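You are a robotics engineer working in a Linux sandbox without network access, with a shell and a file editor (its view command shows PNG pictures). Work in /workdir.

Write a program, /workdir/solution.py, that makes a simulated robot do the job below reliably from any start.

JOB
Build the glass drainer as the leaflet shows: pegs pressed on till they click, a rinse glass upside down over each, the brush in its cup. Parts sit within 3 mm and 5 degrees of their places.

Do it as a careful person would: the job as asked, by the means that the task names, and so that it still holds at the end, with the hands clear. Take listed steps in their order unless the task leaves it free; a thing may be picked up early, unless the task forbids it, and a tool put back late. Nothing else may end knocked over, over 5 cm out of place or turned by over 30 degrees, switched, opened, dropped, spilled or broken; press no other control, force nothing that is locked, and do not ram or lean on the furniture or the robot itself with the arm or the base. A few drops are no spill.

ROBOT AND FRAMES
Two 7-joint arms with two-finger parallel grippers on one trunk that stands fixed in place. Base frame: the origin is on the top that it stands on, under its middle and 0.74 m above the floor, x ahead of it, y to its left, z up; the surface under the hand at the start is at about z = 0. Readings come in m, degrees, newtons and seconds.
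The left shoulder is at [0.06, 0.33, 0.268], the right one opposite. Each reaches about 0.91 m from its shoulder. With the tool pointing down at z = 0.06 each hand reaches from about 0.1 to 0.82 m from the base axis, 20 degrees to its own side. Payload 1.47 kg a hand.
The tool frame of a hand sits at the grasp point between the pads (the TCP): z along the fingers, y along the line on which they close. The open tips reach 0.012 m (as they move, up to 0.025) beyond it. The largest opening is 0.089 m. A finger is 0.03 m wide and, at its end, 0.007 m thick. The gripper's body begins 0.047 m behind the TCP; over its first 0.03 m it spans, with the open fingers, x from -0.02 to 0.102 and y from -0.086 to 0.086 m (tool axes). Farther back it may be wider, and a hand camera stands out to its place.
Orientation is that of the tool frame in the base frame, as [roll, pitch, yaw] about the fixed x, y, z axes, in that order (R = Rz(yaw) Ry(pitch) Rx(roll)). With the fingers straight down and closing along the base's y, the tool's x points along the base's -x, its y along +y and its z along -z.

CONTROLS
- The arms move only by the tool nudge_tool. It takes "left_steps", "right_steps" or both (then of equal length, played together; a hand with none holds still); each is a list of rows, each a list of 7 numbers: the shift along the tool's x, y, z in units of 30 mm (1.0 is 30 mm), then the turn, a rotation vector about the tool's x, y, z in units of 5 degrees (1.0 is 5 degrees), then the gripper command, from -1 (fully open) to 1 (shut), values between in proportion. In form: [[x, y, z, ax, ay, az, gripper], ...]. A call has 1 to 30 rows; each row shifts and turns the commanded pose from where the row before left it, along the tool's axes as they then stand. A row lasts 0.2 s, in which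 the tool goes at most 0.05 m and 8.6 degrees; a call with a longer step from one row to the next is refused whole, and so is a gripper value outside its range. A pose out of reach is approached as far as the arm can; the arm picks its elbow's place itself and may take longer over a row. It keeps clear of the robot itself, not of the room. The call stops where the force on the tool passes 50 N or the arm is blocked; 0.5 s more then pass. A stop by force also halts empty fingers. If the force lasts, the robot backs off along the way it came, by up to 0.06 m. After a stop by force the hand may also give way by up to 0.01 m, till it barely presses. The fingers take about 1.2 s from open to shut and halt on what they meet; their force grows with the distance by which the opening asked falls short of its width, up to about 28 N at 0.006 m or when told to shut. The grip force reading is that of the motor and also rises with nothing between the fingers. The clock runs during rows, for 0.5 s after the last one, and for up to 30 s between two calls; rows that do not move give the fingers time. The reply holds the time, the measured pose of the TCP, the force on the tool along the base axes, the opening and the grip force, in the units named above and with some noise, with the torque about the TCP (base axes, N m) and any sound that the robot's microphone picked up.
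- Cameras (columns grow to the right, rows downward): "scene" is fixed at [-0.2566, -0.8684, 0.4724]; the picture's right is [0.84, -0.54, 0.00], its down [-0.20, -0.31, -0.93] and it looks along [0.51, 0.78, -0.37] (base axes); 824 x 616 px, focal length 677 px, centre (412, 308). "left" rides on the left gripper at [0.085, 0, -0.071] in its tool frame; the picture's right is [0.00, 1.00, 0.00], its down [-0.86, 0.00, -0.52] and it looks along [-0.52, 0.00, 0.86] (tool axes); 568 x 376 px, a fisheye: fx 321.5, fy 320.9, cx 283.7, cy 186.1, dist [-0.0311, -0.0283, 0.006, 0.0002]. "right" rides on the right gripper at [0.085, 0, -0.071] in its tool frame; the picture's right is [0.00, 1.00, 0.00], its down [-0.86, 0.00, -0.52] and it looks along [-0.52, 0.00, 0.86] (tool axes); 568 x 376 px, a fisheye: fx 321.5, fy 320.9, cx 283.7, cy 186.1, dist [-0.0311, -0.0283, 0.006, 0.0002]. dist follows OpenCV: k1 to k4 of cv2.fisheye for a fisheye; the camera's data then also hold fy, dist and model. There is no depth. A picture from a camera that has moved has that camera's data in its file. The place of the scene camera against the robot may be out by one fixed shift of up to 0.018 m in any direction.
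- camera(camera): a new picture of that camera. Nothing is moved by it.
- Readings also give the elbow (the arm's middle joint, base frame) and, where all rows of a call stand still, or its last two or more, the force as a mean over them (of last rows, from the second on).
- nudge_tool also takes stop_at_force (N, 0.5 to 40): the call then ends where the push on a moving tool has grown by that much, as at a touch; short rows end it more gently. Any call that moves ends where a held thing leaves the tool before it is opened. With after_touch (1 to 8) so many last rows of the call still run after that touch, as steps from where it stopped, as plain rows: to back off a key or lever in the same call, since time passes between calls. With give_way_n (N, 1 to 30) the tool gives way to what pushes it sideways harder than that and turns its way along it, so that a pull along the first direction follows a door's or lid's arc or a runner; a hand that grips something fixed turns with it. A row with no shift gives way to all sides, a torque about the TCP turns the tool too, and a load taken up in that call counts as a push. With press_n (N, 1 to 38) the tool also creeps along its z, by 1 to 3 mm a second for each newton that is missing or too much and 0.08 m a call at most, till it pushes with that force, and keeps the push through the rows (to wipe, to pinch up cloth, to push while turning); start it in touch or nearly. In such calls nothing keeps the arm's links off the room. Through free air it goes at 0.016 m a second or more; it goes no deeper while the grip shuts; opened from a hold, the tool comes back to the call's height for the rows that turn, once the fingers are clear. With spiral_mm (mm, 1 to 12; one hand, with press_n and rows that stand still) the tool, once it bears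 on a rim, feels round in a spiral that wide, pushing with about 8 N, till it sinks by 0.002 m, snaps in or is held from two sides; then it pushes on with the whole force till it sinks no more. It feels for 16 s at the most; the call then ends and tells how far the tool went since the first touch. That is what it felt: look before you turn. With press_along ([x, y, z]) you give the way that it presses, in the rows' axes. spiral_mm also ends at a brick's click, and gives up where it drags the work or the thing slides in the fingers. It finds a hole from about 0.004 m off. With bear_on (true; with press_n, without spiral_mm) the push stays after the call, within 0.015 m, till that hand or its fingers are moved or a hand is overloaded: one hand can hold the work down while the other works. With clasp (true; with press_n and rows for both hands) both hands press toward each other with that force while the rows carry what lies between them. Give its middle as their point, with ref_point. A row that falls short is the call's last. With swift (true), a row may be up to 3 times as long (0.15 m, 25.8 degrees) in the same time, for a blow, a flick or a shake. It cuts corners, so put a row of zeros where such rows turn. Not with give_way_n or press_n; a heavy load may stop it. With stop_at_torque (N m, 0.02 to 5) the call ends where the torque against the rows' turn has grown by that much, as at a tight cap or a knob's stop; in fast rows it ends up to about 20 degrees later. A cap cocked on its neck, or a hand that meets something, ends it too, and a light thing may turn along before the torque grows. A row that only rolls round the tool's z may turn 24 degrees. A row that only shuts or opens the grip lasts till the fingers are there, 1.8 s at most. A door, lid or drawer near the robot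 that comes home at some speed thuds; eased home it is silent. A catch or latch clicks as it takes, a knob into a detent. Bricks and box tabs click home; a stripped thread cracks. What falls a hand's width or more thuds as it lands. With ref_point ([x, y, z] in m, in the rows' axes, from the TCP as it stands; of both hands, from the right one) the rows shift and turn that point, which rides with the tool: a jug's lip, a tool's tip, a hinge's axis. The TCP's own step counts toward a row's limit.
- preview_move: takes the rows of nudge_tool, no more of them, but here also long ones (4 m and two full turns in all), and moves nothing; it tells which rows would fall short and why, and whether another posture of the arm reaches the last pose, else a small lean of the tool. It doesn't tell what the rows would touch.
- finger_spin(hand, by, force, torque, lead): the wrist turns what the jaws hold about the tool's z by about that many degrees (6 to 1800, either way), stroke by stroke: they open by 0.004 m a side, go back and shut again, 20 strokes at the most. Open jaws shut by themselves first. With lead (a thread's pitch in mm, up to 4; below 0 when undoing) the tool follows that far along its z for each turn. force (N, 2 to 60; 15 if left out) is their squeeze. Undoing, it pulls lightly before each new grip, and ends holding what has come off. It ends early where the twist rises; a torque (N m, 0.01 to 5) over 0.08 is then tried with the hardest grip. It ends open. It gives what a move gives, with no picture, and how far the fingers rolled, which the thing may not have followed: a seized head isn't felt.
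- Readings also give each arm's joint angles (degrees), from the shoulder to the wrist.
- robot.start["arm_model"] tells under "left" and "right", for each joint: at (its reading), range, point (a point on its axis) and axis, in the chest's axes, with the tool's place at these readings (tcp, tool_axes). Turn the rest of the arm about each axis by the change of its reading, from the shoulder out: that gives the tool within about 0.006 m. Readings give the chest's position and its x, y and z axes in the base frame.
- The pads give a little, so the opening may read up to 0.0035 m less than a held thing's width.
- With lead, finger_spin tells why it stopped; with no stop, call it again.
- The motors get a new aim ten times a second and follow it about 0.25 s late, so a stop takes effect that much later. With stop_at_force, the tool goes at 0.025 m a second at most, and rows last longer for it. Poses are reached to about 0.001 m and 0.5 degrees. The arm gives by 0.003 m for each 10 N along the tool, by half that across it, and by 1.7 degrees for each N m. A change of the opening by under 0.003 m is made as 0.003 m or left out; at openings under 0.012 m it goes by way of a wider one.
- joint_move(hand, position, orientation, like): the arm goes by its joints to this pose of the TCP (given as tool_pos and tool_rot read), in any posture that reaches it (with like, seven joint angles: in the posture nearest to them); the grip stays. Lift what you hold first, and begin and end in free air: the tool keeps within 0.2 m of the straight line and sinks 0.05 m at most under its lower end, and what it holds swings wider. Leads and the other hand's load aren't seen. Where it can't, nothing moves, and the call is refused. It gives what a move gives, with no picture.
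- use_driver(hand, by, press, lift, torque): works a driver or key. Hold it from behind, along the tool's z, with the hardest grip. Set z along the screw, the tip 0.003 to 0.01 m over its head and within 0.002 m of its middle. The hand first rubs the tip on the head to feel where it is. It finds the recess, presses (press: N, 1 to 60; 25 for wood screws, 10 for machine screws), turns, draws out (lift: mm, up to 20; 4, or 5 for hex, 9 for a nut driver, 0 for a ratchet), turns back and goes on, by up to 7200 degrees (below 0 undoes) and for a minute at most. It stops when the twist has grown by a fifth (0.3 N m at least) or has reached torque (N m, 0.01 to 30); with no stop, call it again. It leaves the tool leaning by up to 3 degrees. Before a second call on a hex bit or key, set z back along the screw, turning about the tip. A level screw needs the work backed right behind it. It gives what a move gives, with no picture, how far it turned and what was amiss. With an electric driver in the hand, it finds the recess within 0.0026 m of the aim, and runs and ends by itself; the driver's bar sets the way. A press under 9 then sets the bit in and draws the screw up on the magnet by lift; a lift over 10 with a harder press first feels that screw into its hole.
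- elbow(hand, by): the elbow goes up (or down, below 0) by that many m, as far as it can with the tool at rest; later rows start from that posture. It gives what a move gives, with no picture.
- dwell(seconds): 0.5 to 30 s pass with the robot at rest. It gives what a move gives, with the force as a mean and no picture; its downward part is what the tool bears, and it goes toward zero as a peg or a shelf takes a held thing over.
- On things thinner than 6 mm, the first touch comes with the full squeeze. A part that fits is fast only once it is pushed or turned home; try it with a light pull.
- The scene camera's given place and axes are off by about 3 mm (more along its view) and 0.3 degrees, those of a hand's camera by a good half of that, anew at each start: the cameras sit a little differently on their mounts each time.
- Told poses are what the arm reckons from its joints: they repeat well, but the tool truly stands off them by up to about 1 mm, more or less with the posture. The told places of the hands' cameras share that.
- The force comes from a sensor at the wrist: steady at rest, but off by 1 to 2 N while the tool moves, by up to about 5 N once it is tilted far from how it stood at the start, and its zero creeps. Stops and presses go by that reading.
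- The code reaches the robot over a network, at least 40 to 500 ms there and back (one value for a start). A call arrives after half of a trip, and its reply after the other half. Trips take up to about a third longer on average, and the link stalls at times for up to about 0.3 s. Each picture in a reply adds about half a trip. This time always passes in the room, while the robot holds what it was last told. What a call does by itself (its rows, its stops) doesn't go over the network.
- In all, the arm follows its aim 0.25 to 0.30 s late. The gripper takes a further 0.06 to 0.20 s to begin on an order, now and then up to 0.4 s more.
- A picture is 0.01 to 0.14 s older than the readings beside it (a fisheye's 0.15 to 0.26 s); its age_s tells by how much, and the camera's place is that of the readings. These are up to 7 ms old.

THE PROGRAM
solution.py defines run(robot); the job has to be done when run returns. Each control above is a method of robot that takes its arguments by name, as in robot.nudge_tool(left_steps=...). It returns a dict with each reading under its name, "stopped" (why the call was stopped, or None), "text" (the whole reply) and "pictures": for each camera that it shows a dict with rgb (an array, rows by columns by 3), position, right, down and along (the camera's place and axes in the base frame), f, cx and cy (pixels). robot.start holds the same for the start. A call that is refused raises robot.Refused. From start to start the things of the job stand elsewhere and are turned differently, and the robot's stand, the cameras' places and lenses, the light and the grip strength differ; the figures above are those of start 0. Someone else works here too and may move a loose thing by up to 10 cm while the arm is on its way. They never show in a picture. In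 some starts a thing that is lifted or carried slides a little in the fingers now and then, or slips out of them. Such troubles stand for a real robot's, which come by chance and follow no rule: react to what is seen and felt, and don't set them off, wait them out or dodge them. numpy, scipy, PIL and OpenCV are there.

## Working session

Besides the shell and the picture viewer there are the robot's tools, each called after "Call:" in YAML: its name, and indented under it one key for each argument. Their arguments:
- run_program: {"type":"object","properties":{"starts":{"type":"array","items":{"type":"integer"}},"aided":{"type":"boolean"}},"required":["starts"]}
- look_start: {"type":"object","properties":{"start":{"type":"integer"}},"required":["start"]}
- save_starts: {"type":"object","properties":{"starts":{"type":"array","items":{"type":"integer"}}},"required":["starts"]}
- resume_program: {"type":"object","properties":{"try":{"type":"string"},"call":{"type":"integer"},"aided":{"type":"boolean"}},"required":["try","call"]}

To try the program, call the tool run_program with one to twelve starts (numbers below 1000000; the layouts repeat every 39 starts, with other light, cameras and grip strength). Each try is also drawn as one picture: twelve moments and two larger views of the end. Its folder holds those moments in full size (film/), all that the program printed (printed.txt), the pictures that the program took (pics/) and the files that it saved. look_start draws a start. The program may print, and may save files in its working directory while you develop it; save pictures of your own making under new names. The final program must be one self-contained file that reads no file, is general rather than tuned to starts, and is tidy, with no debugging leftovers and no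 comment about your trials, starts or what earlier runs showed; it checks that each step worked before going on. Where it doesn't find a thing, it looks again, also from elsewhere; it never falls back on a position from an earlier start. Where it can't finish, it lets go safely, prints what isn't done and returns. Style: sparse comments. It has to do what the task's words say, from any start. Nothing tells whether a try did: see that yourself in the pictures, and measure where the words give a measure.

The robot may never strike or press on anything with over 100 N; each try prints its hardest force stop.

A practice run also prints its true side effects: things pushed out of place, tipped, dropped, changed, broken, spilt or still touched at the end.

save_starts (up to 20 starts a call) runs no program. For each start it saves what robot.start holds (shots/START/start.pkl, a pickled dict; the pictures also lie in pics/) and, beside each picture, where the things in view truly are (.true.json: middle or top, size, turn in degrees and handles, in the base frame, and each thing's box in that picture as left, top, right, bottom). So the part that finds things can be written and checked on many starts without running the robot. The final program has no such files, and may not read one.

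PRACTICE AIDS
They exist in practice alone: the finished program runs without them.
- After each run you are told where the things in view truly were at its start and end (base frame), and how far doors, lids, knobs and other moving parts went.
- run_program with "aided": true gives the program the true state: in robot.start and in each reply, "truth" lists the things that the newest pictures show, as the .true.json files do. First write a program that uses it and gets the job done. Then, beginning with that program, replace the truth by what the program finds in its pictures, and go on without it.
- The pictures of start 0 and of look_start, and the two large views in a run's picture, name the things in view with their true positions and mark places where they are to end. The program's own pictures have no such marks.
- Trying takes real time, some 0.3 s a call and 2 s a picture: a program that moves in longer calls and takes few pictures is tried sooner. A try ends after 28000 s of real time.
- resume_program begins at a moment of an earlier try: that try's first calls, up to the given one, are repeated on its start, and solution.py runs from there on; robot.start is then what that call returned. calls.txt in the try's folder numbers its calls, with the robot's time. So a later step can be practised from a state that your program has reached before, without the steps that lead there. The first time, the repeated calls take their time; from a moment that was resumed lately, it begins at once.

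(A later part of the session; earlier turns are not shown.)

```bash
cd /workdir && cat src/70_fit.py
```

```text
# ---------------------------------------------------------------- fitting shapes to pictures

ON_BENCH = np.array([0.02, 0.02, 0, 0, 0, 0.3])
PROPPED = np.array([0.02, 0.02, 0.015, 0.2, 0.2, 0.3])
IN_HAND = np.array([0.004, 0.0002, 0.003, 0.003, 0.06, 0.003])
CAMERA_PLAY = np.array([0.0012, 0.0012, 0.0015, 0.002, 0.002, 0.002])


def meet(things, eye, rays, skip=None):
    """For each ray: at what multiple of it the things are first met, and in which colour."""
    at, colour = np.full(len(rays), np.inf), np.full(len(rays), "", "U5")
    for thing in things:
        local, turned = apply(inv(thing.T), eye), rays @ thing.T[:3, :3]
        for piece in SHAPES[thing.kind]:
            if not piece.hole and (thing, piece) != skip:
                new = piece.met(local, turned)
                colour[new < at], at = piece.colour, np.minimum(at, new)
    return at, colour


class Outline:
    """The points of a thing's outline that a view can show, and how far off the picture has them."""

    def __init__(self, view, thing, others, reach=3):
        self.view, self.whole, eye, rows = view, 0, view.eye, []
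        local, raised = apply(inv(thing.T), eye), lowest(thing.kind, thing.T) > 0.01
        for piece in SHAPES[thing.kind]:
            if piece.hole and thing.seat is not None:
                continue
            points, out = piece.outline(local, 0.014 * norm(local - piece.centre))
            points, out = apply(thing.T, points), out @ thing.T[:3, :3].T
            rays = points - eye + out * 0.009 * norm(points - eye, axis=1)[:, None]
            needed = not piece.hole and piece.colour != "tan"
            keep = np.isinf(meet([thing] * (not piece.hole), eye, rays, (thing, piece))[0])
            self.whole += needed * keep.sum()
            keep &= view.shows(points) & view.shows(eye + rays)
            if keep.any():
                points, out, rays = points[keep], out[keep], rays[keep]
                at, colour = meet([t for t in others if t is not thing], eye, rays)
                uv = view.project(points)
                normals = (view.project(points + 1e-4 * out) - uv) / 1e-4
                offset, strength = view.edges(uv, unit(normals), piece, np.isinf(at), reach)
                in_pan = (colour == "teal") & raised
                keep = ((at > 1) | in_pan) & (colour != piece.colour)
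                columns = points, out, norm(normals, axis=1), offset, strength, needed & (np.isinf(at) | in_pan)
                rows.append(np.column_stack(columns)[keep])
        rows = np.concatenate(rows or [np.zeros((0, 10))])
        self.points, self.out = rows[:, :3], rows[:, 3:6]
        self.scale, self.offset, self.strength, self.bare = rows[:, 6:].T
        self.matched = (self.strength > 0.4) / (1 + (self.offset / (1.2 + 0.0012 * self.scale)) ** 2)

    def slopes(self, frame):
        """Pixels that each point moves outward for each shift along and turn about the frame's axes."""
        out = self.out @ frame[:3, :3]
        return np.hstack([out, np.cross(apply(inv(frame), self.points), out)]) * self.scale[:, None]


class Group:
    """Things that move as one, by about this much along and about a frame's axes; the guides' outlines count."""

    def __init__(self, things, frame=None, play=None, guides=None):
        self.things, self.frame, self.play, self.guides = things, frame, play, guides or things
        if play is None:
            play = PROPPED if things[0].propped else ON_BENCH
        if frame is None:
            self.frame, self.play = pose(things[0].middle), play * (1, 1, 1, 1, 1, things[0].has_heading)


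def screw(values):
    return pose(values[:3]) @ spin(values[3:])


def fit(groups, views, others, reaches=(10, 6, 4, 3), cameras=()):
    """Moves the groups, and the given cameras on their mounts, until the outlines lie on the pictures' edges."""
    play = np.array([group.play for group in groups] + [CAMERA_PLAY] * len(cameras))
    total = np.zeros(play.shape)
    for i, camera in enumerate(cameras, len(groups)):
        total[i] = np.concatenate([camera.error[:3, 3], rotvec(camera.error)]) / CAMERA_PLAY
    total = total.ravel()
    for reach in reaches:
        rows, offsets, weights, spreads = [np.zeros((0, play.size))], [], [], []
        for (i, group), view in itertools.product(enumerate(groups), views):
            for thing in group.guides:
                outline = Outline(view, thing, others, reach)
                row = np.zeros((len(outline.points), *play.shape))
                row[:, i] = outline.slopes(group.frame)
                if view.camera in cameras:
                    row[:, len(groups) + cameras.index(view.camera)] = -outline.slopes(view.T)
                rows.append((row * play).reshape(-1, play.size))
                offsets += list(outline.offset)
                weights += list(outline.strength * (outline.strength > 0.3))
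                spreads += list(np.hypot(0.8, 0.0005 * outline.scale))
        J, offsets, weights, spreads = np.concatenate(rows), np.array(offsets), np.array(weights), np.array(spreads)
        step = np.zeros(play.size)
        for width in (reach, reach / 2, 1.5, 1.5, 1.5):
            w = 0.2 * weights / spreads ** 2 / (1 + ((offsets - J @ step) / (max(width, 1.5) * spreads)) ** 2) ** 2
            step = np.linalg.solve(J.T * w @ J + np.eye(play.size), J.T * w @ offsets - total)
        total += step
        moves = [screw(values) for values in step.reshape(-1, 6) * play]
        for group, move in zip(groups, moves):
            for thing in group.things:
                thing.T = group.frame @ move @ inv(group.frame) @ thing.T
        for camera, move in zip(cameras, moves[len(groups):]):
            camera.error = camera.error @ move


def filling(view, thing, others):
    """The share of a thing's body that a view can show, and the share of that which has its colour."""
    colour = SHAPES[thing.kind][0].colour
    pieces = [piece for piece in SHAPES[thing.kind] if not piece.hole and piece.colour == colour]
    points = apply(thing.T, np.concatenate([piece.inner for piece in pieces]))
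    shown = view.shows(points)
    shown[shown] = meet([t for t in others if t is not thing], view.eye, points[shown] - view.eye)[0] > 1
    own = sample(view.colours[colour], view.project(points))
    return shown.mean(), (own * shown).sum() / max(shown.sum(), 1)


def agreement(views, things, others):
    """The share of the things' outlines that lies on the pictures' edges; None where too little shows."""
    matched = np.concatenate([Outline(view, thing, others).matched for view in views for thing in things])
    return matched.mean() if len(matched) >= 25 else None


# ---------------------------------------------------------------- finding things

KINDS = {"teal": ["pan"], "cream": ["base"], "green": ["glass"], "pale": ["peg", "brush"]}
GIRTH = {"pan": (0.012, 0.06), "base": (0.025, 0.075), "peg": (0.008, 0.028), "brush": (0.009, 0.028), "glass": (0.012, 0.045)}
FAR = 0.8


def placed(values):
    """Poses from rows of x, y and heading, and of z, tilt and roll where these are given."""
    x, y, yaw, z, tilt, roll = np.pad(values, ((0, 0), (0, 6 - values.shape[1]))).T
    return pose(np.stack([x, y, z], 1)) @ turn(2, yaw) @ turn(1, tilt) @ turn(2, roll)


def cover(view, maps, kind, poses, scale=1.0):
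    """How well a thing, with its pieces enlarged by this scale, lies on its colours at each of the poses."""
    total = 0
    for piece in [piece for piece in SHAPES[kind] if not piece.hole]:
        points = piece.centre + scale * (piece.inner - piece.centre)
        uv = view.project(points @ poses[:, :3, :3].swapaxes(1, 2) + poses[:, None, :3, 3])
        total += piece.radius * sample(maps[piece.colour], uv, 0.6).mean(1)
    return total


class Finder:
    """Keeps the world's list of things in line with the pictures."""

    def __init__(self, world):
        self.world, self.views, self.rng = world, [], np.random.default_rng(0)
        self.evidences, self.disturbed = {}, False

    def evidence(self, view, thing):
        """How much of a thing's outline a view bears out (0 to 1); below 0 where it speaks against the thing."""
        things, eye = self.world.things, view.eye
        shown, filled = filling(view, thing, things)
        if not shown or norm(thing.middle - eye) > FAR:
            return 0.0
        if thing.kind == "glass":
            filled *= 1.5  # the bench shows through it
        if shown > 0.35 and filled < 0.4:
            return -1.0
        outline = Outline(view, thing, things)
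        due = (outline.bare > 0) & self.world.backs(eye, outline.points - eye)
        share, matched = due.sum() / max(outline.whole, 1), outline.matched[due].sum() / max(due.sum(), 1)
        return share * matched if matched > 0.6 and filled > 0.65 else -0.5 * (share > 0.35)

    def support(self, thing):
        return sum(max(0, self.evidence(v, thing)) * min(1, 0.4 / norm(thing.middle - v.eye)) ** 2 for v in self.views)

    def worth(self, thing):
        """A thing's support, less for the poses that are seldom met."""
        if FIXED.distance(thing.middle) < 0.005 or thing.propped and not self.borne(thing):
            return 0.0
        return self.support(thing) * (0.75 if thing.propped else 1.0 if thing.rest == RESTS[thing.kind][0] else 0.88)

    def search(self, score, guesses, spread):
        """The pose that scores best, from the guesses on."""
        spread = np.array([spread, spread, 60, spread, 60, 60])[:guesses.shape[1]]
        for shrink in np.geomspace(0.25, 0.04, len(spread)):
            best = guesses[np.argsort(score(placed(guesses)))[-25:]]
            guesses = np.repeat(best, 16, 0) + self.rng.normal(size=(400, len(spread))) * spread * shrink
        return placed(guesses)[np.argmax(score(placed(guesses)))]

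    def leftovers(self, view):
        """Where a view should show bare bench or pan, and its colour maps with all else left in doubt."""
        rays = view.camera.rays[1::3, 1::3] @ view.T[:3, :3].T
        met = meet(self.world.things, view.eye, rays.reshape(-1, 3))[1].reshape(rays.shape[:2])
        known, bench = (cv2.resize(mask.astype(np.uint8), view.free.shape[::-1]) for mask in
                        (~np.isin(met, ("", "teal")), self.world.backs(view.eye, rays)))
        fresh = (view.free > 0) & (bench > cv2.dilate(known, disc(7)))
        doubt = np.maximum(0.6 * view.colours["solid"], 0.6 - view.free)
        return fresh, {name: np.where(fresh, image, doubt) for name, image in view.colours.items()}

    def guess(self, view, maps, kind, rest, ray):
        """The thing at rest on the bench that best covers the colour met along the ray."""
        T, piece = resting(kind, rest), SHAPES[kind][0]
        centre, spread = apply(T, piece.centre), 0.7 * piece.radius
        T = pose(-centre * (1, 1, 0)) @ T
        seed = view.eye + ray * (centre[2] - view.eye[2]) / ray[2]
        guesses = seed + self.rng.uniform(-1, 1, (1500, 3)) * (spread, spread, 180)
        return Thing(kind, self.search(lambda poses: cover(view, maps, kind, poses @ T), guesses, spread) @ T)

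    def guess_propped(self, view, kind, ray):
        """The same for a thing in any pose, by the last few views; both ways round."""
        seen, T = [(v, self.leftovers(v)[1]) for v in self.views[-3:]], pose(-MIDDLE[kind] * Z)
        spread, n = 0.5 * SHAPES[kind][0].radius, 6000
        seeds = view.eye + ray * (self.rng.uniform(0.015, 0.11, (n, 1)) - view.eye[2]) / ray[2]
        x, y, z = (seeds + self.rng.normal(size=(n, 3)) * spread).T
        yaw, tilt, roll = self.rng.uniform(-180, 180, (3, n))

        def score(poses):
            fills = [cover(v, maps, kind, poses @ T, 1.1) - 0.6 * cover(v, maps, kind, poses @ T, 1.4) for v, maps in seen]
            return sum(fills) + np.minimum(0, lowest(kind, poses @ T))

        best = [self.search(score, guesses, spread) for guesses in np.split(np.column_stack([x, y, yaw, z, tilt, roll]), 3)]
        return [Thing(kind, P @ flip @ T) for P in best for flip in (np.eye(4), DOWN)]

    def borne(self, thing):
        """Whether a part is so near something that it could lean or lie on it."""
        balls = move_balls(thing.T[None], BALLS[thing.kind])[0]
        others = Solids(FIXTURES + [t for t in self.world.things if t is not thing])
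        return (others.distance(balls[:, :3]) - balls[:, 3]).min() < 0.015 and lowest(thing.kind, thing.T) > -0.005

    def relocate(self, view, things):
        """Searches a view for things that were shifted as one."""
        centre = things[0].middle * (1, 1, 0)
        points = np.concatenate([apply(t.T, piece.inner) for t in things for piece in SHAPES[t.kind] if not piece.hole])
        colours = meet(things, view.eye, points - view.eye)[1]

        def score(poses):
            uv = view.project((points - centre) @ poses[:, :3, :3].swapaxes(1, 2) + poses[:, None, :3, 3])
            return sum(sample(view.colours[colour], uv[:, colours == colour], 0.4).sum(1) for colour in set(colours))

        shift = self.search(score, centre + self.rng.uniform(-1, 1, (3000, 3)) * (0.13, 0.13, 45), 0.06) @ pose(-centre)
        for thing in things:
            thing.T = shift @ thing.T

    def admit(self, view, guesses):
        """Adds the guess that the pictures bear out best, if any is good enough; it displaces what it overlaps."""
        things, found = self.world.things, []
        for thing in guesses:
            least = 0.1 if thing.kind in ("leaflet", "base", "pan") else 0.4
            fit([Group([thing])], self.views[-3:] if thing.propped else [view], things)
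            if self.evidence(view, thing) > least:
                fit([Group([thing])], self.views, things, (8, 4, 3))
                if self.worth(thing) > 0.35 and self.evidence(view, thing) > least:
                    found.append(thing)
        if found:
            thing = max(found, key=self.worth)
            thing.sure = not (self.disturbed and thing.kind in SEATS and self.borne(thing))
            things[:] = [t for t in things if t.seat is not None or Solids([thing]).distance(t.middle) > 0] + [thing]
        return bool(found)

    def orient(self, base):
        """Turns the base about if the dark cup is at its other end."""
        spots = lathe((BASE_TOP + 0.006, 0.01), x=CUP_X)
        ends = np.array([apply(base.T, spots), apply(base.T @ turn(2, 180), spots)])
        lights = [sample(v.light, v.project(ends)).mean(1) for v in self.views if v.shows(ends).all()]
        if sum(cup - far for cup, far in lights) > 0:
            base.T = base.T @ turn(2, 180)
        return bool(lights)

    def find_leaflet(self, view):
        world = self.world
        foot = np.array([(x, y, 0, 1) for x in np.linspace(-0.195, 0.195, 9) for y in (-0.08, 0, 0.08)]).T
        front = np.array([(x, -0.115, 0, 1) for x in np.linspace(-0.2, 0.2, 9)]).T
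        sides = np.array([(x, y, 0, 1) for x in (-0.23, 0.23) for y in (-0.085, -0.05, 0, 0.06)]).T
        wood = cv2.blur((world.wood > 0).astype(np.float32), (2, 2))

        def score(poses):
            under, before, beside = (sample(wood, cell_of((poses @ p).swapaxes(1, 2))).mean(1) for p in (foot, front, sides))
            return before + beside - 4 * under

        cells = CELLS[(world.wood == 0) & (depth_in(world.bench_depth == 0) < 0.05) & (depth_in(world.wood == 0) > 0.05)]
        if len(cells):
            guesses = self.rng.choice(cells, 12000) + self.rng.uniform(-180, 180, (12000, 1)) * Z
            T = self.search(score, guesses, 0.06)
            if score(T[None])[0] > 0.9:
                self.admit(view, [Thing("leaflet", T), Thing("leaflet", T @ turn(2, 180))])

    def discover(self, view):
        """Explains the coloured patches on the bench that no known thing accounts for."""
        world, rays = self.world, view.camera.rays @ view.T[:3, :3].T
        span = (view.eye[2] - 0.02) / np.maximum(-rays[..., 2], 1e-3)
        fresh, maps = self.leftovers(view)
        for colour, kinds in KINDS.items():
            tried = (span > FAR).astype(np.uint8)
            for _ in range(8):
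                patch = (fresh & (view.colours[colour] > 0.5)).astype(np.uint8)
                depth = cv2.distanceTransform(cv2.morphologyEx(patch, cv2.MORPH_CLOSE, disc(5)), cv2.DIST_L2, 5)
                peaks = (depth >= cv2.dilate(depth, disc(9))) & (depth > 3.5) & (tried == 0)
                girth = depth * peaks * span / view.camera.focal[0]
                row, column = np.unravel_index(girth.argmax(), girth.shape)
                if girth[row, column] < 0.008 or kinds[0] in ("base", "pan") and world.all(kinds[0]):
                    break
                cv2.circle(tried, (int(column), int(row)), int(2 * depth[row, column]), 1, -1)
                guesses, ray = [], rays[row, column]
                for kind in [kind for kind in kinds if GIRTH[kind][0] < girth[row, column] < GIRTH[kind][1]]:
                    guesses += [self.guess(view, maps, kind, rest, ray) for rest in RESTS[kind]]
                    if self.disturbed and kind in SEATS and kind in world.missing():
                        guesses += self.guess_propped(view, kind, ray)
                if self.admit(view, guesses):
                    fresh, maps = self.leftovers(view)

    def recheck(self, view, thing):
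        """Refits a known thing to a view where that is close or finds it shifted; returns the evidence."""
        before, distance = thing.T, norm(thing.middle - view.eye)
        if distance > FAR or filling(view, thing, self.world.things)[0] < 0.15:
            return 0.0
        held = self.evidence(view, thing)
        fit([Group([thing])], self.views if thing.propped else [view], self.world.things)
        evidence = self.evidence(view, thing)
        if evidence < 0.3 or distance > 0.25 and evidence < held + 0.25:
            thing.T, evidence = before, held
        return evidence

    def flip(self, glass):
        """Turns a standing glass over if the pictures speak for that."""
        before, held = glass.T, self.worth(glass)
        glass.T = resting("glass", 180 - glass.rest, glass.middle)
        fit([Group([glass])], self.views, self.world.things, (6, 4, 3))
        if self.worth(glass) < max(held, 0.35):
            glass.T = before

    def digest(self, view):
        world = self.world
        self.views.append(view)
        world.absorb(view)
        world.update()
        built = world.assembly if len(world.assembly) > 1 else []
        self.evidences = {thing: self.recheck(view, thing) for thing in world.things if thing not in built}
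        doubted = {thing: evidence for thing, evidence in self.evidences.items() if evidence < 0}
        world.things = [thing for thing in world.things if thing not in doubted]
        if not world.all("leaflet"):
            self.find_leaflet(view)
        self.discover(view)
        for thing, evidence in doubted.items():
            if evidence > -1 and all(norm(thing.middle - t.middle) > 2 * SHAPES[t.kind][0].radius for t in world.all(thing.kind)):
                world.things.append(thing)
        for glass in world.all("glass"):
            if self.evidences.get(glass) and glass.rest in (0, 180) and not glass.propped:
                self.flip(glass)
        for base in [] if built else world.all("base"):
            self.orient(base)
        world.update()

    def calibrate(self):
        """Fits all things and the cameras' places on their mounts to the pictures of a scene at rest."""
        cameras = list(dict.fromkeys(view.camera for view in self.views))
        fit([Group([thing]) for thing in self.world.things], self.views, self.world.things, (8, 4, 3), cameras)
```

```bash
cd /workdir && cat src/75_sight.py dev/hook_slip.py dev/hook_log.py dev/build.sh dev/data.py dev/summary.sh
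```

```text
# ---------------------------------------------------------------- looking

VANTAGES = np.array([turn(2, bearing) @ turn(0, slant) @ DOWN @ turn(2, roll)
                     for slant in (8, 25, 42) for bearing in range(0, 360, 30) for roll in range(0, 360, 45)])
WIDE = (24, 14, 8, 4, 3)
OFF_PLACE = 0.0027


class Sight:
    def __init__(self, body):
        self.body, self.world, self.finder = body, body.world, Finder(body.world)

    def touched(self):
        self.finder.views, self.finder.disturbed = [], True

    def snap(self, hand, picture=None):
        view = self.body.view(hand, picture or self.body.picture(hand))
        self.finder.digest(view)
        return view

    def look(self, target, distance, hands=HANDS, unlike=()):
        """A picture of the target from the easiest place that differs from the given views, or None."""
        body, found = self.body, []
        cameras = np.concatenate([pose(target) @ VANTAGES @ pose(-distance * s * Z) @ turn(0, -6) for s in (1, 1.35)])
        T, eyes = cameras @ inv(MOUNT), cameras[:, :3, 3]
        costs = 2 * (1 + T[:, 2, 2]) + 0.5 * (np.arange(len(T)) >= len(VANTAGES)) + 15 * np.maximum(0, 0.15 - T[:, 0, 3])
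        for view in unlike:
            costs += 4 * np.exp(30 * (unit(eyes - target) @ unit(view.eye - target) - 1))
        tall = Solids(FIXTURES + self.world.all("leaflet"))
        costs += 6 * (tall.distance(np.linspace(target + 0.02 * Z, eyes, 14)[1:]).min(0) < 0.015)
        for hand in hands:
            space = body.space(hand, alone=True)
            found += [(r.cost, hand, r) for r in reaches(space, T, 0 * Z, costs, body.joints(hand), 2)]
        for _, hand, reach in sorted(found, key=lambda f: f[0]):
            try:
                body.travel(hand, reach.q)
            except Mishap:
                continue
            return self.snap(hand)
        return None

    def explore(self, near=None):
        """Looks again and again where the bench is least known, and yields after each picture."""
        world, tried = self.world, np.zeros(CELLS.shape[:2])
        weight = 1 if near is None else 1 + 6 * np.exp(-norm((CELLS - near)[..., :2], axis=2) / 0.15)
        for _ in range(24):
            need = world.unexplored() * 0.4 ** tried
            coarse, fine = (cv2.GaussianBlur(need, (0, 0), sigma) for sigma in (8, 3))
            need = coarse * weight * (coarse > 0.14)
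            if not need.any() and world.missing():
                need = fine * weight * (fine > 0.1)
            if not need.any():
                return
            target = CELLS.reshape(-1, 3)[need.argmax()]
            tried += norm(CELLS - target, axis=2) < (0.17 if coarse.max() > 0.14 else 0.1)
            if self.look(target, 0.46, unlike=[view for view in self.finder.views if view.shows(target)]):
                yield

    def begin(self):
        body = self.body
        for hand in HANDS:
            self.snap(hand, body.robot.start["pictures"][hand])
        for hand in HANDS:
            T = body.pose(hand)
            body.slide(hand, pose(max(0.0, 0.36 - T[2, 3]) * Z) @ T)
            self.snap(hand)
        self.finder.calibrate()
        for _ in self.explore():
            self.finder.calibrate()
        views = []
        for hand in HANDS:
            for base in self.world.all("base"):
                views += filter(None, [self.look(base.middle, 0.24, [hand], views)])
                self.finder.calibrate()

    def search(self, near=None):
        """Looks over the bench afresh until nothing is missing, first near the given place."""
        self.touched()
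        self.world.clear[:] = 0
        for _ in self.explore(near):
            if not self.world.missing():
                break

    def study(self, part):
        """Looks at a part from several sides and keeps the pose that all those views bear out best."""
        world, views, found = self.world, [], []
        self.touched()
        for _ in range(3):
            views += filter(None, [self.look(part.middle, 0.25, unlike=views)])
        for view in [None, *views]:
            if view:
                self.finder.discover(view)
            found += [t for t in world.all(part.kind) if t.seat is None and norm(t.middle - part.middle) < 0.04]
            world.things = [thing for thing in world.things if thing not in found]
        if found:
            world.things.append(max(found, key=self.finder.worth))
            world.things[-1].sure = True
        world.update()

    def confirm(self, hand, thing):
        self.snap(hand)
        if self.finder.evidences.get(thing, 0) < 0 or thing not in self.world.things:
            self.world.things = [t for t in self.world.things if t is not thing]
            self.body.loss = thing.middle
            self.body.fail(hand, f"does not find the {thing.kind} where it was")

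    def check_hold(self, hand):
        """Sees how the part sits in the fingers now; returns the view of all else."""
        body, hold, picture = self.body, self.body.holds[hand], self.body.picture(hand)
        view, tool, thing = body.view(hand, picture, mask_load=False), body.pose(hand), hold.thing
        best, seen = 0.5, hold.G
        for reaches in ((6, 4, 3), WIDE):
            thing.T = tool @ inv(hold.G)
            fit([Group([thing], tool, IN_HAND)], [view], self.world.things, reaches)
            match = agreement([view], [thing], self.world.things) or 0
            if match > best:
                best, seen = match + 0.1, inv(thing.T) @ tool
        # A small shift is as likely the camera's error as a slide.
        shift = norm(load_balls(thing.kind, seen) - body.load(hand), axis=1).max()
        hold.G = inv(between(inv(hold.G), inv(seen), np.interp(shift, (0.002, 0.004), (0.5, 1))))
        return body.view(hand, picture)

    def fit_assembly(self, views, play, reaches):
        """Fits the base with all that is on it, last by what has no play on it; returns the agreement."""
        assembly, things = self.world.assembly, self.world.things
        firm = [thing for thing in assembly if thing.kind in ("base", "peg")]
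        fit([Group(assembly, play=play)], views, things, reaches)
        fit([Group(assembly, play=ON_BENCH / 10, guides=firm)], views, things, (4, 3, 3))
        return agreement(views, assembly, things)

    def check_base(self, view):
        """Refines the base's place by a view from above a seat."""
        for play, reaches in ((ON_BENCH / (20, 20, 1, 1, 1, 50), (4, 3)), (ON_BENCH, WIDE)):
            match = self.fit_assembly([view], play, reaches)
            if match is None or match > 0.5:
                return
        raise Mishap("the base is not where it was")

    def check_parts(self, views):
        """Strikes out what is not on the base. A glass off its place and a part that fell onto a seat count as loose."""
        world, things = self.world, self.world.things

        def fills(part):
            return [filled for shown, filled in (filling(view, part, things) for view in views) if shown > 0.35]

        def found(part):
            fit([Group([part], play=ON_BENCH / 2)], views, things)
            return (agreement(views, [part], things) or 0) > 0.6 and min(fills(part), default=0) > 0.6

        for kind, seat in world.open_seats():
            part = Thing(kind, pose(PEG_TRAVEL * (kind == "peg") * Z) @ world.base.T @ SEATS[kind][seat])
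            if kind in world.missing() and all(norm(t.middle - part.middle) > 0.03 for t in world.all(kind)) and found(part):
                part.sure = False
                things.append(part)
        for part in world.assembly[1:]:
            seated = part.T
            if len(fills(part)) > 1 and max(fills(part)) < 0.25:
                things.remove(part)
            elif part.kind == "glass" and found(part) and gap(part.T, seated)[0] > OFF_PLACE:
                part.seat = None
            else:
                part.T = seated

    def inspect(self, near=None):
        """Finds the base anew in close views and checks what is on it."""
        world = self.world
        self.touched()
        for _ in range(3):
            views = []
            for _ in range(2):
                for base in world.all("base"):
                    target = base.middle if near is None else (base.middle + near.middle) / 2
                    views += filter(None, [self.look(target, 0.25, unlike=views)])
            if not world.all("base"):
                break
            if views and (self.fit_assembly(views, ON_BENCH, WIDE) or 0) > 0.5:
                return self.check_parts(views)
            view = self.look(world.base.middle, 0.4)
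            if view and world.all("base"):
                self.finder.relocate(view, world.assembly)
        raise Mishap("the base is not where it was")

# ---- dev only: let parts go on their way, to practise recovery
_swing = Body.swing_to
COUNT = {}
def w_swing(self, hand, q):
    hold = self.holds[hand]
    if hold and self.world.open_seats():
        key = self.world.open_seats()[0]
        rng = np.random.default_rng(int(self.reply['time'] * 10))
        COUNT.setdefault(key, int(rng.integers(1, {'pan': 4, 'peg': 7, 'glass': 7, 'brush': 4}[key[0]])))
        COUNT[key] -= 1
        if COUNT[key] == 0:
            _swing(self, hand, self.joints(hand) + rng.uniform(.2, 1) * (q - self.joints(hand)))
            P = self.pose(hand) @ inv(hold.G)
            print('TEST DROP', hold.thing.kind, apply(P, MIDDLE[hold.thing.kind] * Z).round(3), 'lean %.0f' % lean(P))
            self.robot.nudge_tool(**{hand + '_steps': [[0, 0, 0, 0, 0, 0, min(1, 1 - 2 * min(hold.width + .012, .089) / .089)]]})
            self.robot.dwell(seconds=1)
            self.nudge(hand, [np.eye(4)])
    return _swing(self, hand, q)
Body.swing_to = w_swing


# ---- dev only: logging
import pickle, time, traceback, sys, builtins
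OUT = open('dev.txt', 'w')
def print(*a, **k):
    builtins.print(*a, file=OUT, flush=True)
    if str(a[0]).startswith(('SEATED', 'Not done', 'CRASH', 'The drainer')): builtins.print(*a)
LOG = []
VERBOSE = 1
class Spy:
    def __init__(s, r):
        s.r, s.start, s.Refused, s.n, s.last = r, r.start, r.Refused, 0, r.start
        if not all(h in r.start.get('pictures', {}) for h in HANDS): s.start = {**r.start, 'pictures': {h: r.camera(camera=h)['pictures'][h] for h in HANDS}}
    def __getattr__(s, name):
        def call(**kw):
            s.n += 1; t = time.time()
            try: out = getattr(s.r, name)(**kw)
            except s.Refused as e:
                s.n -= 1
                print(f'#{s.n} REFUSED', e, {k: np.round(v, 3).tolist() if k != 'hand' else v for k, v in kw.items() if 'steps' not in k}, [s.last.get(h + '_joint angles') for h in HANDS]); raise
            s.last = out if name != 'camera' else {**s.last, **out}
            if name == 'joint_move':
                h = kw['hand']; q = from_reading(h, [kw['like'], out[h + '_joint angles']]); e = link_poses(h, q)[:, 3, :3, 3]
                if norm(e[0] - e[1]) > .03 or abs(q[0] - q[1]).max() > rad(15): print(f'#{s.n} POSTURE OFF', round(norm(e[0] - e[1]), 3), deg(q).round().tolist())
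            if name not in ('camera', 'dwell') and (VERBOSE > 1 or VERBOSE and (out['stopped'] or 'heard' in out['text'] or 'press_n' in kw or 'short' in out['text'])):
                h = kw.get('hand') or ('left' if 'left_steps' in kw else 'right')
                opt = {k: v for k, v in kw.items() if k not in ('left_steps', 'right_steps', 'hand', 'position', 'orientation', 'like', 'press_along')}
                txt = [l for l in out['text'].split('\n') if not l.startswith(('left_', 'right_', 'time', 'chest')) and 'joints allow' not in l]
                txt = [l.split(';')[0].replace('the force on the tool changed by as much as was asked', 'touch') for l in txt]
                fr = sys._getframe(1); who = []
                while fr and len(who) < 8: who.append(fr.f_code.co_name); fr = fr.f_back
                who = [w for w in who if w not in ('nudge', 'slide', 'move', 'walk', 'work', 'run', 'advance', 'command', 'wrapped')][:2]
                print(f"#{s.n} t{out['time']:.0f} {name[:5]} {h[0]} {'<'.join(who)} {opt or ''} p{out[h+'_tool_pos']} F{out[h+'_wrist_force']} w{out[h+'_gripper_width']}", ' '.join(txt)[:300])
            return out
        return call
KIND={'drip pan':'pan','rinse glass':'glass','glass brush':'brush','drying peg':'peg','drainer base':'base','glass drainer leaflet':'leaflet'}
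def stack(k=7):
    fr = sys._getframe(2); who = []
    while fr and len(who) < k: who.append(fr.f_code.co_name); fr = fr.f_back
    return [w for w in who if not w.startswith(('w_', 'wrapped'))]
_view = Body.view
def w_view(self, hand, picture, mask_load=True):
    v = _view(self, hand, picture, mask_load)
    if mask_load:
        LOG.append(dict(n=self.robot.n, hand=hand, reply={k: x for k, x in self.reply.items() if k.startswith(HANDS)}, truth=self.robot.last.get('truth'), who=stack(),
            holds={h: x and (x.thing.kind, x.G, x.width) for h, x in self.holds.items()}, things=[(t.kind, t.T, t.seat) for t in self.world.things],
            cams={h: (c.error, list(c.tones)) for h, c in self.cameras.items()}))
    return v
Body.view = w_view
def err(body, t, frame=None):
    c = [o for o in body.robot.last.get('truth') or [] if KIND.get(o['name']) == t.kind]
    if not c: return ''
    o = min(c, key=lambda o: norm(o['centre'] - t.middle)); d = t.middle - o['centre']
    if frame is not None: d = d @ frame[:3, :3]
    s = 'err%s' % (d * 1000).round(1).tolist()
    if t.kind in ('base', 'pan'): s += ' %.1fdeg' % ((heading(t.T[:3, 0]) - o['yaw'] + 90) % 180 - 90)
    else: s += ' tilt %.0f/%.0f' % (lean(t.T), o['tilt'])
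    return s
def around(cls, name, after=None, before=None):
    f = getattr(cls, name)
    def wrapped(self, *a, **k):
        x = before and before(self, *a, **k)
        try: r = f(self, *a, **k)
        except Mishap:
            if after: after(self, x, None, *a, **k)
            raise
        if after: after(self, x, r, *a, **k)
        return r
    setattr(cls, name, wrapped)
def mm(A, B): return '%s %.1fdeg' % (((inv(A) @ B)[:3, 3] * 1000).round(1).tolist(), gap(A, B)[1])
def listing(b): return ' '.join('%s%s%s' % (t.kind[:2], '' if t.rest == RESTS[t.kind][0] else int(t.rest), str(t.middle[:2].round(3).tolist()).replace(' ', '')) for t in b.world.things if t.seat is None)
around(Sight, 'begin', lambda s, x, r: print('surveyed', len(LOG), listing(s.body), 'missing', s.world.missing(), [err(s.body, t, t.T) for t in s.world.all('base')]))
around(Sight, 'search', lambda s, x, r, *a: print(f'#{s.body.robot.n} searched', len(LOG) - x, listing(s.body), 'missing', s.world.missing()), lambda s, *a: len(LOG))
around(Sight, 'study', lambda s, x, r, p: print(f'#{s.body.robot.n} searched study', [(t.kind, t.middle.round(3).tolist(), t.propped, err(s.body, t)) for t in s.world.things if t.seat is None and norm(t.middle - p.middle) < .06]))
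around(Sight, 'confirm', lambda s, x, r, h, t: print(f'  #{s.body.robot.n} confirm', t.kind, 'ev %.2f' % s.finder.evidences.get(t, 9), 'moved %.1f %.1fdeg' % (gap(x, t.T)[0] * 1000, gap(x, t.T)[1]), err(s.body, t)), lambda s, h, t: t.T)
def w_hold(s, x, v, h):
    hold = s.body.holds[h]
    if hold:
        t = Thing(hold.thing.kind, s.body.pose(h) @ inv(hold.G)); t0 = Thing(t.kind, s.body.pose(h) @ inv(x))
        print(f'  #{s.body.robot.n} hold', t.kind, 'moved', mm(pose(apply(inv(x), MIDDLE[t.kind] * Z)), pose(apply(inv(hold.G), MIDDLE[t.kind] * Z), (inv(hold.G) @ x)[:3, :3])), err(s.body, t), 'was', err(s.body, t0))
around(Sight, 'check_hold', w_hold, lambda s, h: s.body.holds[h].G)
def truth_of(body, t):
    c = [o for o in body.robot.last.get('truth') or [] if KIND.get(o['name']) == t.kind]
    return min(c, key=lambda o: norm(o['centre'] - t.middle)) if c else None
def w_base(s, x, r, v):
    if x is not None and s.world.all('base'):
        B = s.world.base
        print(f'  #{s.body.robot.n} base moved', mm(x, B.T), 'match', np.round(agreement([v], s.world.assembly, s.world.things) or -1, 2), err(s.body, B, B.T))
around(Sight, 'check_base', w_base, lambda s, *a: s.world.base.T)
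def w_parts(s, views):
    w = s.world; B = w.base; out = []
    for t in w.assembly:
        if t.kind == 'glass':
            T = t.T; fit([Group([t], play=ON_BENCH / 2)], views, w.things); d = (t.T - T)[:3, 3] @ B.T[:3, :3]; t.T = T
            o, p = truth_of(s.body, t), truth_of(s.body, Thing('peg', B.T @ SEATS['peg'][t.seat]))
            out.append('g%d %s' % (t.seat, (d[:2] * 1000).round(1).tolist()) + (' true %s' % (((np.array(o['centre']) - p['centre']) @ B.T[:3, :3])[:2] * 1000).round(1).tolist() if o and p else ''))
    print(f'  #{s.body.robot.n} inspect match %.2f' % agreement(views, w.assembly, w.things), err(s.body, B, B.T), *out)
    return list(w.assembly)
around(Sight, 'check_parts', lambda s, x, r, v: [print('MISHAP unseated', t.kind, t in s.world.things) for t in x if t not in s.world.assembly], w_parts)
around(Finder, 'relocate', lambda s, x, r, v, t: print('MISHAP relocated', mm(x, t[0].T)), lambda s, v, t: t[0].T)
around(Body, 'ease_out', lambda s, x, r, h: gap(x[0], s.pose(h))[0] > .003 and print(f'  #{s.robot.n} eased', h, ((s.pose(h) - x[0])[:3, 3] * 1000).round(), '%.3f -> %.3f' % (x[1], s.space(h).room(s.joints(h)[None])[0])), lambda s, h: (s.pose(h), s.space(h).room(s.joints(h)[None])[0]))
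around(Job, 'lower', lambda s, x, r, h, T: print('  lowered', round(s.height(h, T) * 1000, 1)))
around(Job, 'insert', lambda s, x, r, h, T, **k: print('  inserted', r, round(s.height(h, T) * 1000, 1)))
around(Job, 'clasp', lambda s, x, r, h, t, *a: print(f'  #{s.body.robot.n} t{s.body.reply["time"]:.0f} clasp', t.kind, s.body.opening(h), s.body.pose(h)[:3, 3].round(3)))
def w_mishap(self, text):
    Exception.__init__(self, text); print('MISHAP', text)
Mishap.__init__ = w_mishap
def dump_world(w, name):
    im = np.dstack([(w.clutter_gap == 0) * 255, np.clip(w.wood, 0, 2) * 60 + (w.wood > 0) * 80, (w.room_depth > 0) * 80 + w.covered * 170]).astype(np.uint8)
    cv2.imwrite(name, cv2.resize(im[::-1], None, fx=2, fy=2, interpolation=0))
def w_advance(self, *a):
    b = self.body
    small = {k: (v.astype(np.float16) if getattr(v, 'dtype', None) == np.float64 and v.shape == CELLS.shape[:2] else v) for k, v in vars(self.world).items() if k in ('wood', 'clear', 'looks', 'known', 'stood')}
    pickle.dump(dict(world=small, things=[vars(t) for t in self.world.things], asked=b.asked, cams={h: (c.error, c.tones) for h, c in b.cameras.items()}), open(f'state_{b.robot.n}.pkl', 'wb'))
    print(f'== #{b.robot.n} t{b.reply["time"]:.0f} advance', a)
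around(Job, 'advance', None, w_advance)
around(Planner, 'choose', lambda s, x, w, *a: w and print('  way', w.hand, w.thing.kind, w.thing.middle.round(3), 'tilt %.0f' % lean(w.pick.T @ DOWN), 'second' if w.second else 'stop %s' % w.stop[1][:2, 3].round(2) if w.stop else '', 'cost %.1f' % w.cost))
def restore(job, name):
    d = pickle.load(open('/workdir/runs/' + name, 'rb')); job.body.asked = d['asked']
    vars(job.world).update({k: v.astype(float) if v.dtype == np.float16 else v for k, v in d['world'].items()})
    def make(v): t = Thing(v['kind'], v['T']); vars(t).update(v); return t
    job.world.things = [make(v) for v in d['things']]; job.world.update()
    for h, c in job.body.cameras.items(): c.error, c.tones = d['cams'][h]
    job.sight.begin = lambda: None
def run(robot):
    job = Job(Spy(robot)); t = time.time()
    try: MAIN(job)
    except Exception: print('CRASH', traceback.format_exc()[-1200:])
    print('SEATED', sum(t.seat is not None for t in job.world.things), 'calls', job.body.robot.n, 'pictures', len(LOG), 'wall %.0f cpu %.0f' % (time.time() - t, time.process_time()))
    pickle.dump(LOG, open('log.pkl', 'wb')); dump_world(job.world, 'world.png')
MAIN = Job.work
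#!/bin/bash
# usage: dev/build.sh [hook ...]
cd /workdir; cat src/*.py > solution.py; for h in "$@"; do cat dev/hook_$h.py >> solution.py; done; python3 -m py_compile solution.py && wc -l solution.py
import os, sys, glob, json, pickle, numpy as np, cv2
os.environ['OMP_NUM_THREADS']='1'
NS={}
exec(''.join(open(f).read() for f in sorted(glob.glob('/workdir/src/*.py'))),NS)
globals().update(NS)
KIND={'drip pan':'pan','rinse glass':'glass','glass brush':'brush','drying peg':'peg','drainer base':'base','glass drainer leaflet':'leaflet'}
RUNS=['007_start2','011_start2','011_start0','011_start29','014_start0','014_start29','014_start16','014_start20','014_start21','014_start7']
def from_truth(t):
    k=KIND[t['name']]; tilt=min(RESTS[k],key=lambda r:abs(r-t['tilt']))
    if k=='leaflet': return Thing(k,pose([*t['centre'][:2],0])@turn(2,t['yaw']))
    n=Thing(k,resting(k,tilt,t['centre'][:2],t['yaw'] if tilt not in (0,180) or k in('base','pan') else 0))
    n.up=t['centre'][2]-n.middle[2]
    if abs(n.up)>.003 and k!='base': n.T=pose(n.up*Z)@n.T
    return n
class FakeRobot:
    def __init__(s,r): s.start=r
def entries(run):
    L=pickle.load(open(f'/workdir/runs/{run}/log.pkl','rb'))
    fs=sorted((f for f in glob.glob(f'/workdir/runs/{run}/pics/*.png') if 'scene' not in f), key=lambda f:(int(os.path.basename(f).split('_')[0]),f))
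    if len(fs)==len(L)+2: fs=fs[2:]
    assert len(fs)==len(L),(run,len(fs),len(L))
    for l,f in zip(L,fs):
        assert l['hand'] in f,(l['hand'],f)
        l['file']=f
    return L
def picture(f):
    d=json.load(open(f[:-4]+'.json')); d['rgb']=cv2.imread(f)[...,::-1].copy(); return d
CAMS={}
def body_of(l,key=None,pic=None):
    b=Body.__new__(Body);b.cameras={h:CAMS.setdefault(key,None) or Camera(pic) for h in [key[1]]}; CAMS[key]=b.cameras[key[1]]; b.reply=l['reply']; b.holds={h:x and Hold(Thing(x[0],np.eye(4)),x[1],x[2]) for h,x in (l.get('holds') or dict.fromkeys(HANDS)).items()}
    return b
def view_of(l,mask=True):
    p=picture(l['file']); b=body_of(l,(l['file'].split('/')[-3],l['hand']),p)
    if 'cams' in l: b.cameras[l['hand']].error=l['cams'][l['hand']][0]; b.cameras[l['hand']].tones=list(l['cams'][l['hand']][1])
    v=b.view(l['hand'],p,mask); v.body=b; v.raw=p['rgb']; v.hand=l['hand']; v.log=l; v.name=l['file'].split('/')[-3][4:]+'/'+os.path.basename(l['file'])[:-4]
    if 'cams' in l: v.camera.error=l['cams'][l['hand']][0]
    v.truth=[from_truth(t) for t in (l.get('truth') or []) if t['name'] in KIND]
    return v
def start_views(s):
    r=pickle.load(open(f'/workdir/shots/{s}/start.pkl','rb')); out=[]
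    for h in HANDS:
        p=r['pictures'][h]; v=body_of(dict(reply=r),(s,h),p).view(h,p); v.raw=p['rgb']; v.hand=h; v.name=f'{s}/{h}'; out.append(v)
    return out
def show(v,gamma=.75): return (255*(v.raw[...,::-1]/255.)**gamma).astype(np.uint8).copy()
def tile(t,cols,name):
    H=max(i.shape[0] for i in t); W=max(i.shape[1] for i in t)
    t=[np.pad(i if i.ndim==3 else np.dstack([i]*3),((0,H-i.shape[0]),(0,W-i.shape[1]),(0,0))) for i in t]
    while len(t)%cols: t.append(t[0]*0)
    cv2.imwrite('/workdir/view/'+name,np.vstack([np.hstack(t[r*cols:r*cols+cols]) for r in range(len(t)//cols)]))
def label(im,s): cv2.putText(im,s,(5,16),0,.5,(0,255,255),1); return im
def draw(v,things,sc=1,im=None,col=(0,0,255)):
    im=cv2.resize(show(v),None,fx=sc,fy=sc,interpolation=cv2.INTER_CUBIC) if im is None else im
    for t in things:
        eye=apply(inv(t.T),v.eye)
        for p in SHAPES[t.kind]:
            P,_=p.outline(eye,norm(eye-p.centre)*.012)
            for u in (v.project(apply(t.T,P))+.5)*sc-.5: cv2.circle(im,tuple(np.round(u).astype(int).tolist()),1,col,-1 if sc>1 else 0)
    return im

def selfcal(r):
    L=entries(r); k=next((i for i,l in enumerate(L) if l['who'][1] not in('begin','look')),len(L))
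    V=[view_of(l) for l in L[:k]]; tr=[]
    for v in V:
        for t in v.truth:
            if not any(norm(t.middle-o.middle)<.02 and o.kind==t.kind for o in tr): tr.append(t)
    th=[Thing(t.kind,t.T.copy()) for t in tr]
    fit([Group([t]) for t in th],V,th,cameras=[CAMS[r,h] for h in HANDS])
    return L[k:],th

def things_of(l):
    out=[]
    for k,T,seat in l['things']: t=Thing(k,T); t.seat=seat; out.append(t)
    return out
def held(v):
    h=v.body.holds[v.hand]; return Thing(h.thing.kind,v.body.pose(v.hand)@inv(h.G))
def world_of(run,n):
    d=pickle.load(open(f'/workdir/runs/{run}/state_{n}.pkl','rb')); w=World(np.zeros((1,4)))
    vars(w).update({k:v.astype(float) if v.dtype==np.float16 else v for k,v in d['world'].items()})
    def make(v): t=Thing(v['kind'],v['T']); vars(t).update(v); return t
    w.things=[make(v) for v in d['things']]; w.update(); return w
#!/bin/bash
# usage: summary.sh runprefix
cd /workdir
for r in runs/$1*; do echo "$r: $(grep -h '^SEATED' $r/dev.txt) | $(grep -h '^MISHAP' $r/dev.txt | sed 's/MISHAP //; s/the //g' | sort | uniq -c | awk '{$1=$1};1' | tr '\n' ';')"; done
```

```bash
cd /workdir && grep -n -i -E "force on the tool|blocked|did not get|POSTURE OFF|REFUSED|TEST DROP|advance" runs/027_start38/dev.txt | cut -c1-330 | head -70
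```

```text
2:== #53 t92 advance ('pan', 0)
7:TEST DROP pan [0.405 0.481 0.183] lean 0
10:== #75 t124 advance ('pan', 0)
22:== #113 t184 advance ('peg', 2)
27:TEST DROP peg [0.35  0.455 0.172] lean 27
31:== #142 t254 advance ('peg', 2)
36:#155 POSTURE OFF 0.059 [[15.0, 39.0, 1.0, 93.0, -29.0, 83.0, 15.0], [10.0, 28.0, 2.0, 80.0, -25.0, 66.0, -48.0]]
39:== #160 t303 advance ('peg', 2)
47:== #186 t363 advance ('peg', 2)
59:== #217 t412 advance ('peg', 1)
64:TEST DROP peg [0.412 0.152 0.177] lean 103
67:== #238 t470 advance ('peg', 1)
76:== #274 t549 advance ('peg', 1)
81:#286 POSTURE OFF 0.024 [[-20.0, -20.0, 0.0, 95.0, 0.0, 110.0, -113.0], [6.0, -22.0, 4.0, 92.0, -5.0, 108.0, -112.0]]
82:#286 t583 joint r swing_to<w_swing  p[0.3794, -0.2933, 0.5343] F[0.8, 1.6, -0.1] w0.0888 stops so far: 1, the hardest at 58 N stopped (right hand): the force on the tool passed its limit at 58 N (the readings are from after the stop)
83:MISHAP the right arm did not get where it was sent
87:== #299 t599 advance ('peg', 1)
92:#310 POSTURE OFF 0.016 [[-17.0, -20.0, 1.0, 94.0, -1.0, 110.0, -113.0], [3.0, -21.0, 5.0, 93.0, -4.0, 109.0, -112.0]]
93:#310 t630 joint r swing_to<w_swing  p[0.3793, -0.292, 0.5339] F[0.4, 1.5, -0.8] w0.0888 stops so far: 2, the hardest at 58 N stopped (right hand): the force on the tool passed its limit at 55 N (the readings are from after the stop)
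94:MISHAP the right arm did not get where it was sent
98:== #323 t646 advance ('peg', 1)
103:#334 t672 joint r swing_to<w_swing  p[0.3794, -0.293, 0.5341] F[0.0, 1.1, 0.2] w0.0888 stops so far: 3, the hardest at 61 N stopped (right hand): the force on the tool passed its limit at 61 N (the readings are from after the stop)
104:MISHAP the right arm did not get where it was sent
108:== #347 t688 advance ('peg', 1)
116:== #376 t750 advance ('peg', 1)
128:== #407 t797 advance ('peg', 0)
133:TEST DROP peg [0.561 0.36  0.156] lean 102
136:== #432 t863 advance ('peg', 0)
142:#455 POSTURE OFF 0.079 [[17.0, 47.0, -4.0, 104.0, -25.0, 100.0, 58.0], [12.0, 32.0, -2.0, 84.0, -23.0, 81.0, 31.0]]
145:== #460 t914 advance ('peg', 0)
155:== #493 t975 advance ('peg', 0)
167:== #524 t1018 advance ('glass', 2)
172:#536 REFUSED it found no way there; nothing moved {'hand': 'left', 'position': [0.301, 0.188, 0.292], 'orientation': [50.8, -33.242, 23.691], 'like': [-20.832, 11.189, -4.353, 157.639, 71.509, 126.909, -118.011]} [[-17.4, -13.2, -0.3, 150.8, 37.4, 107.6, -59.6], [87.4, -20.2, 1.6, 85.2, 0.6, 109.8, -112.8]]
175:TEST DROP glass [0.26  0.198 0.241] lean 146
179:== #564 t1093 advance ('glass', 2)
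193:== #615 t1184 advance ('glass', 1)
200:== #632 t1218 advance ('glass', 1)
205:TEST DROP glass [0.163 0.1   0.217] lean 10
208:== #651 t1254 advance ('glass', 1)
211:MISHAP the right arm did not get where it was sent
212:== #666 t1290 advance ('glass', 1)
225:== #716 t1374 advance ('glass', 0)
230:TEST DROP glass [0.258 0.047 0.216] lean 85
233:== #738 t1412 advance ('glass', 0)
257:== #824 t1588 advance ('brush', 0)
262:TEST DROP brush [ 0.239 -0.042  0.079] lean 95
264:== #848 t1631 advance ('brush', 0)
```

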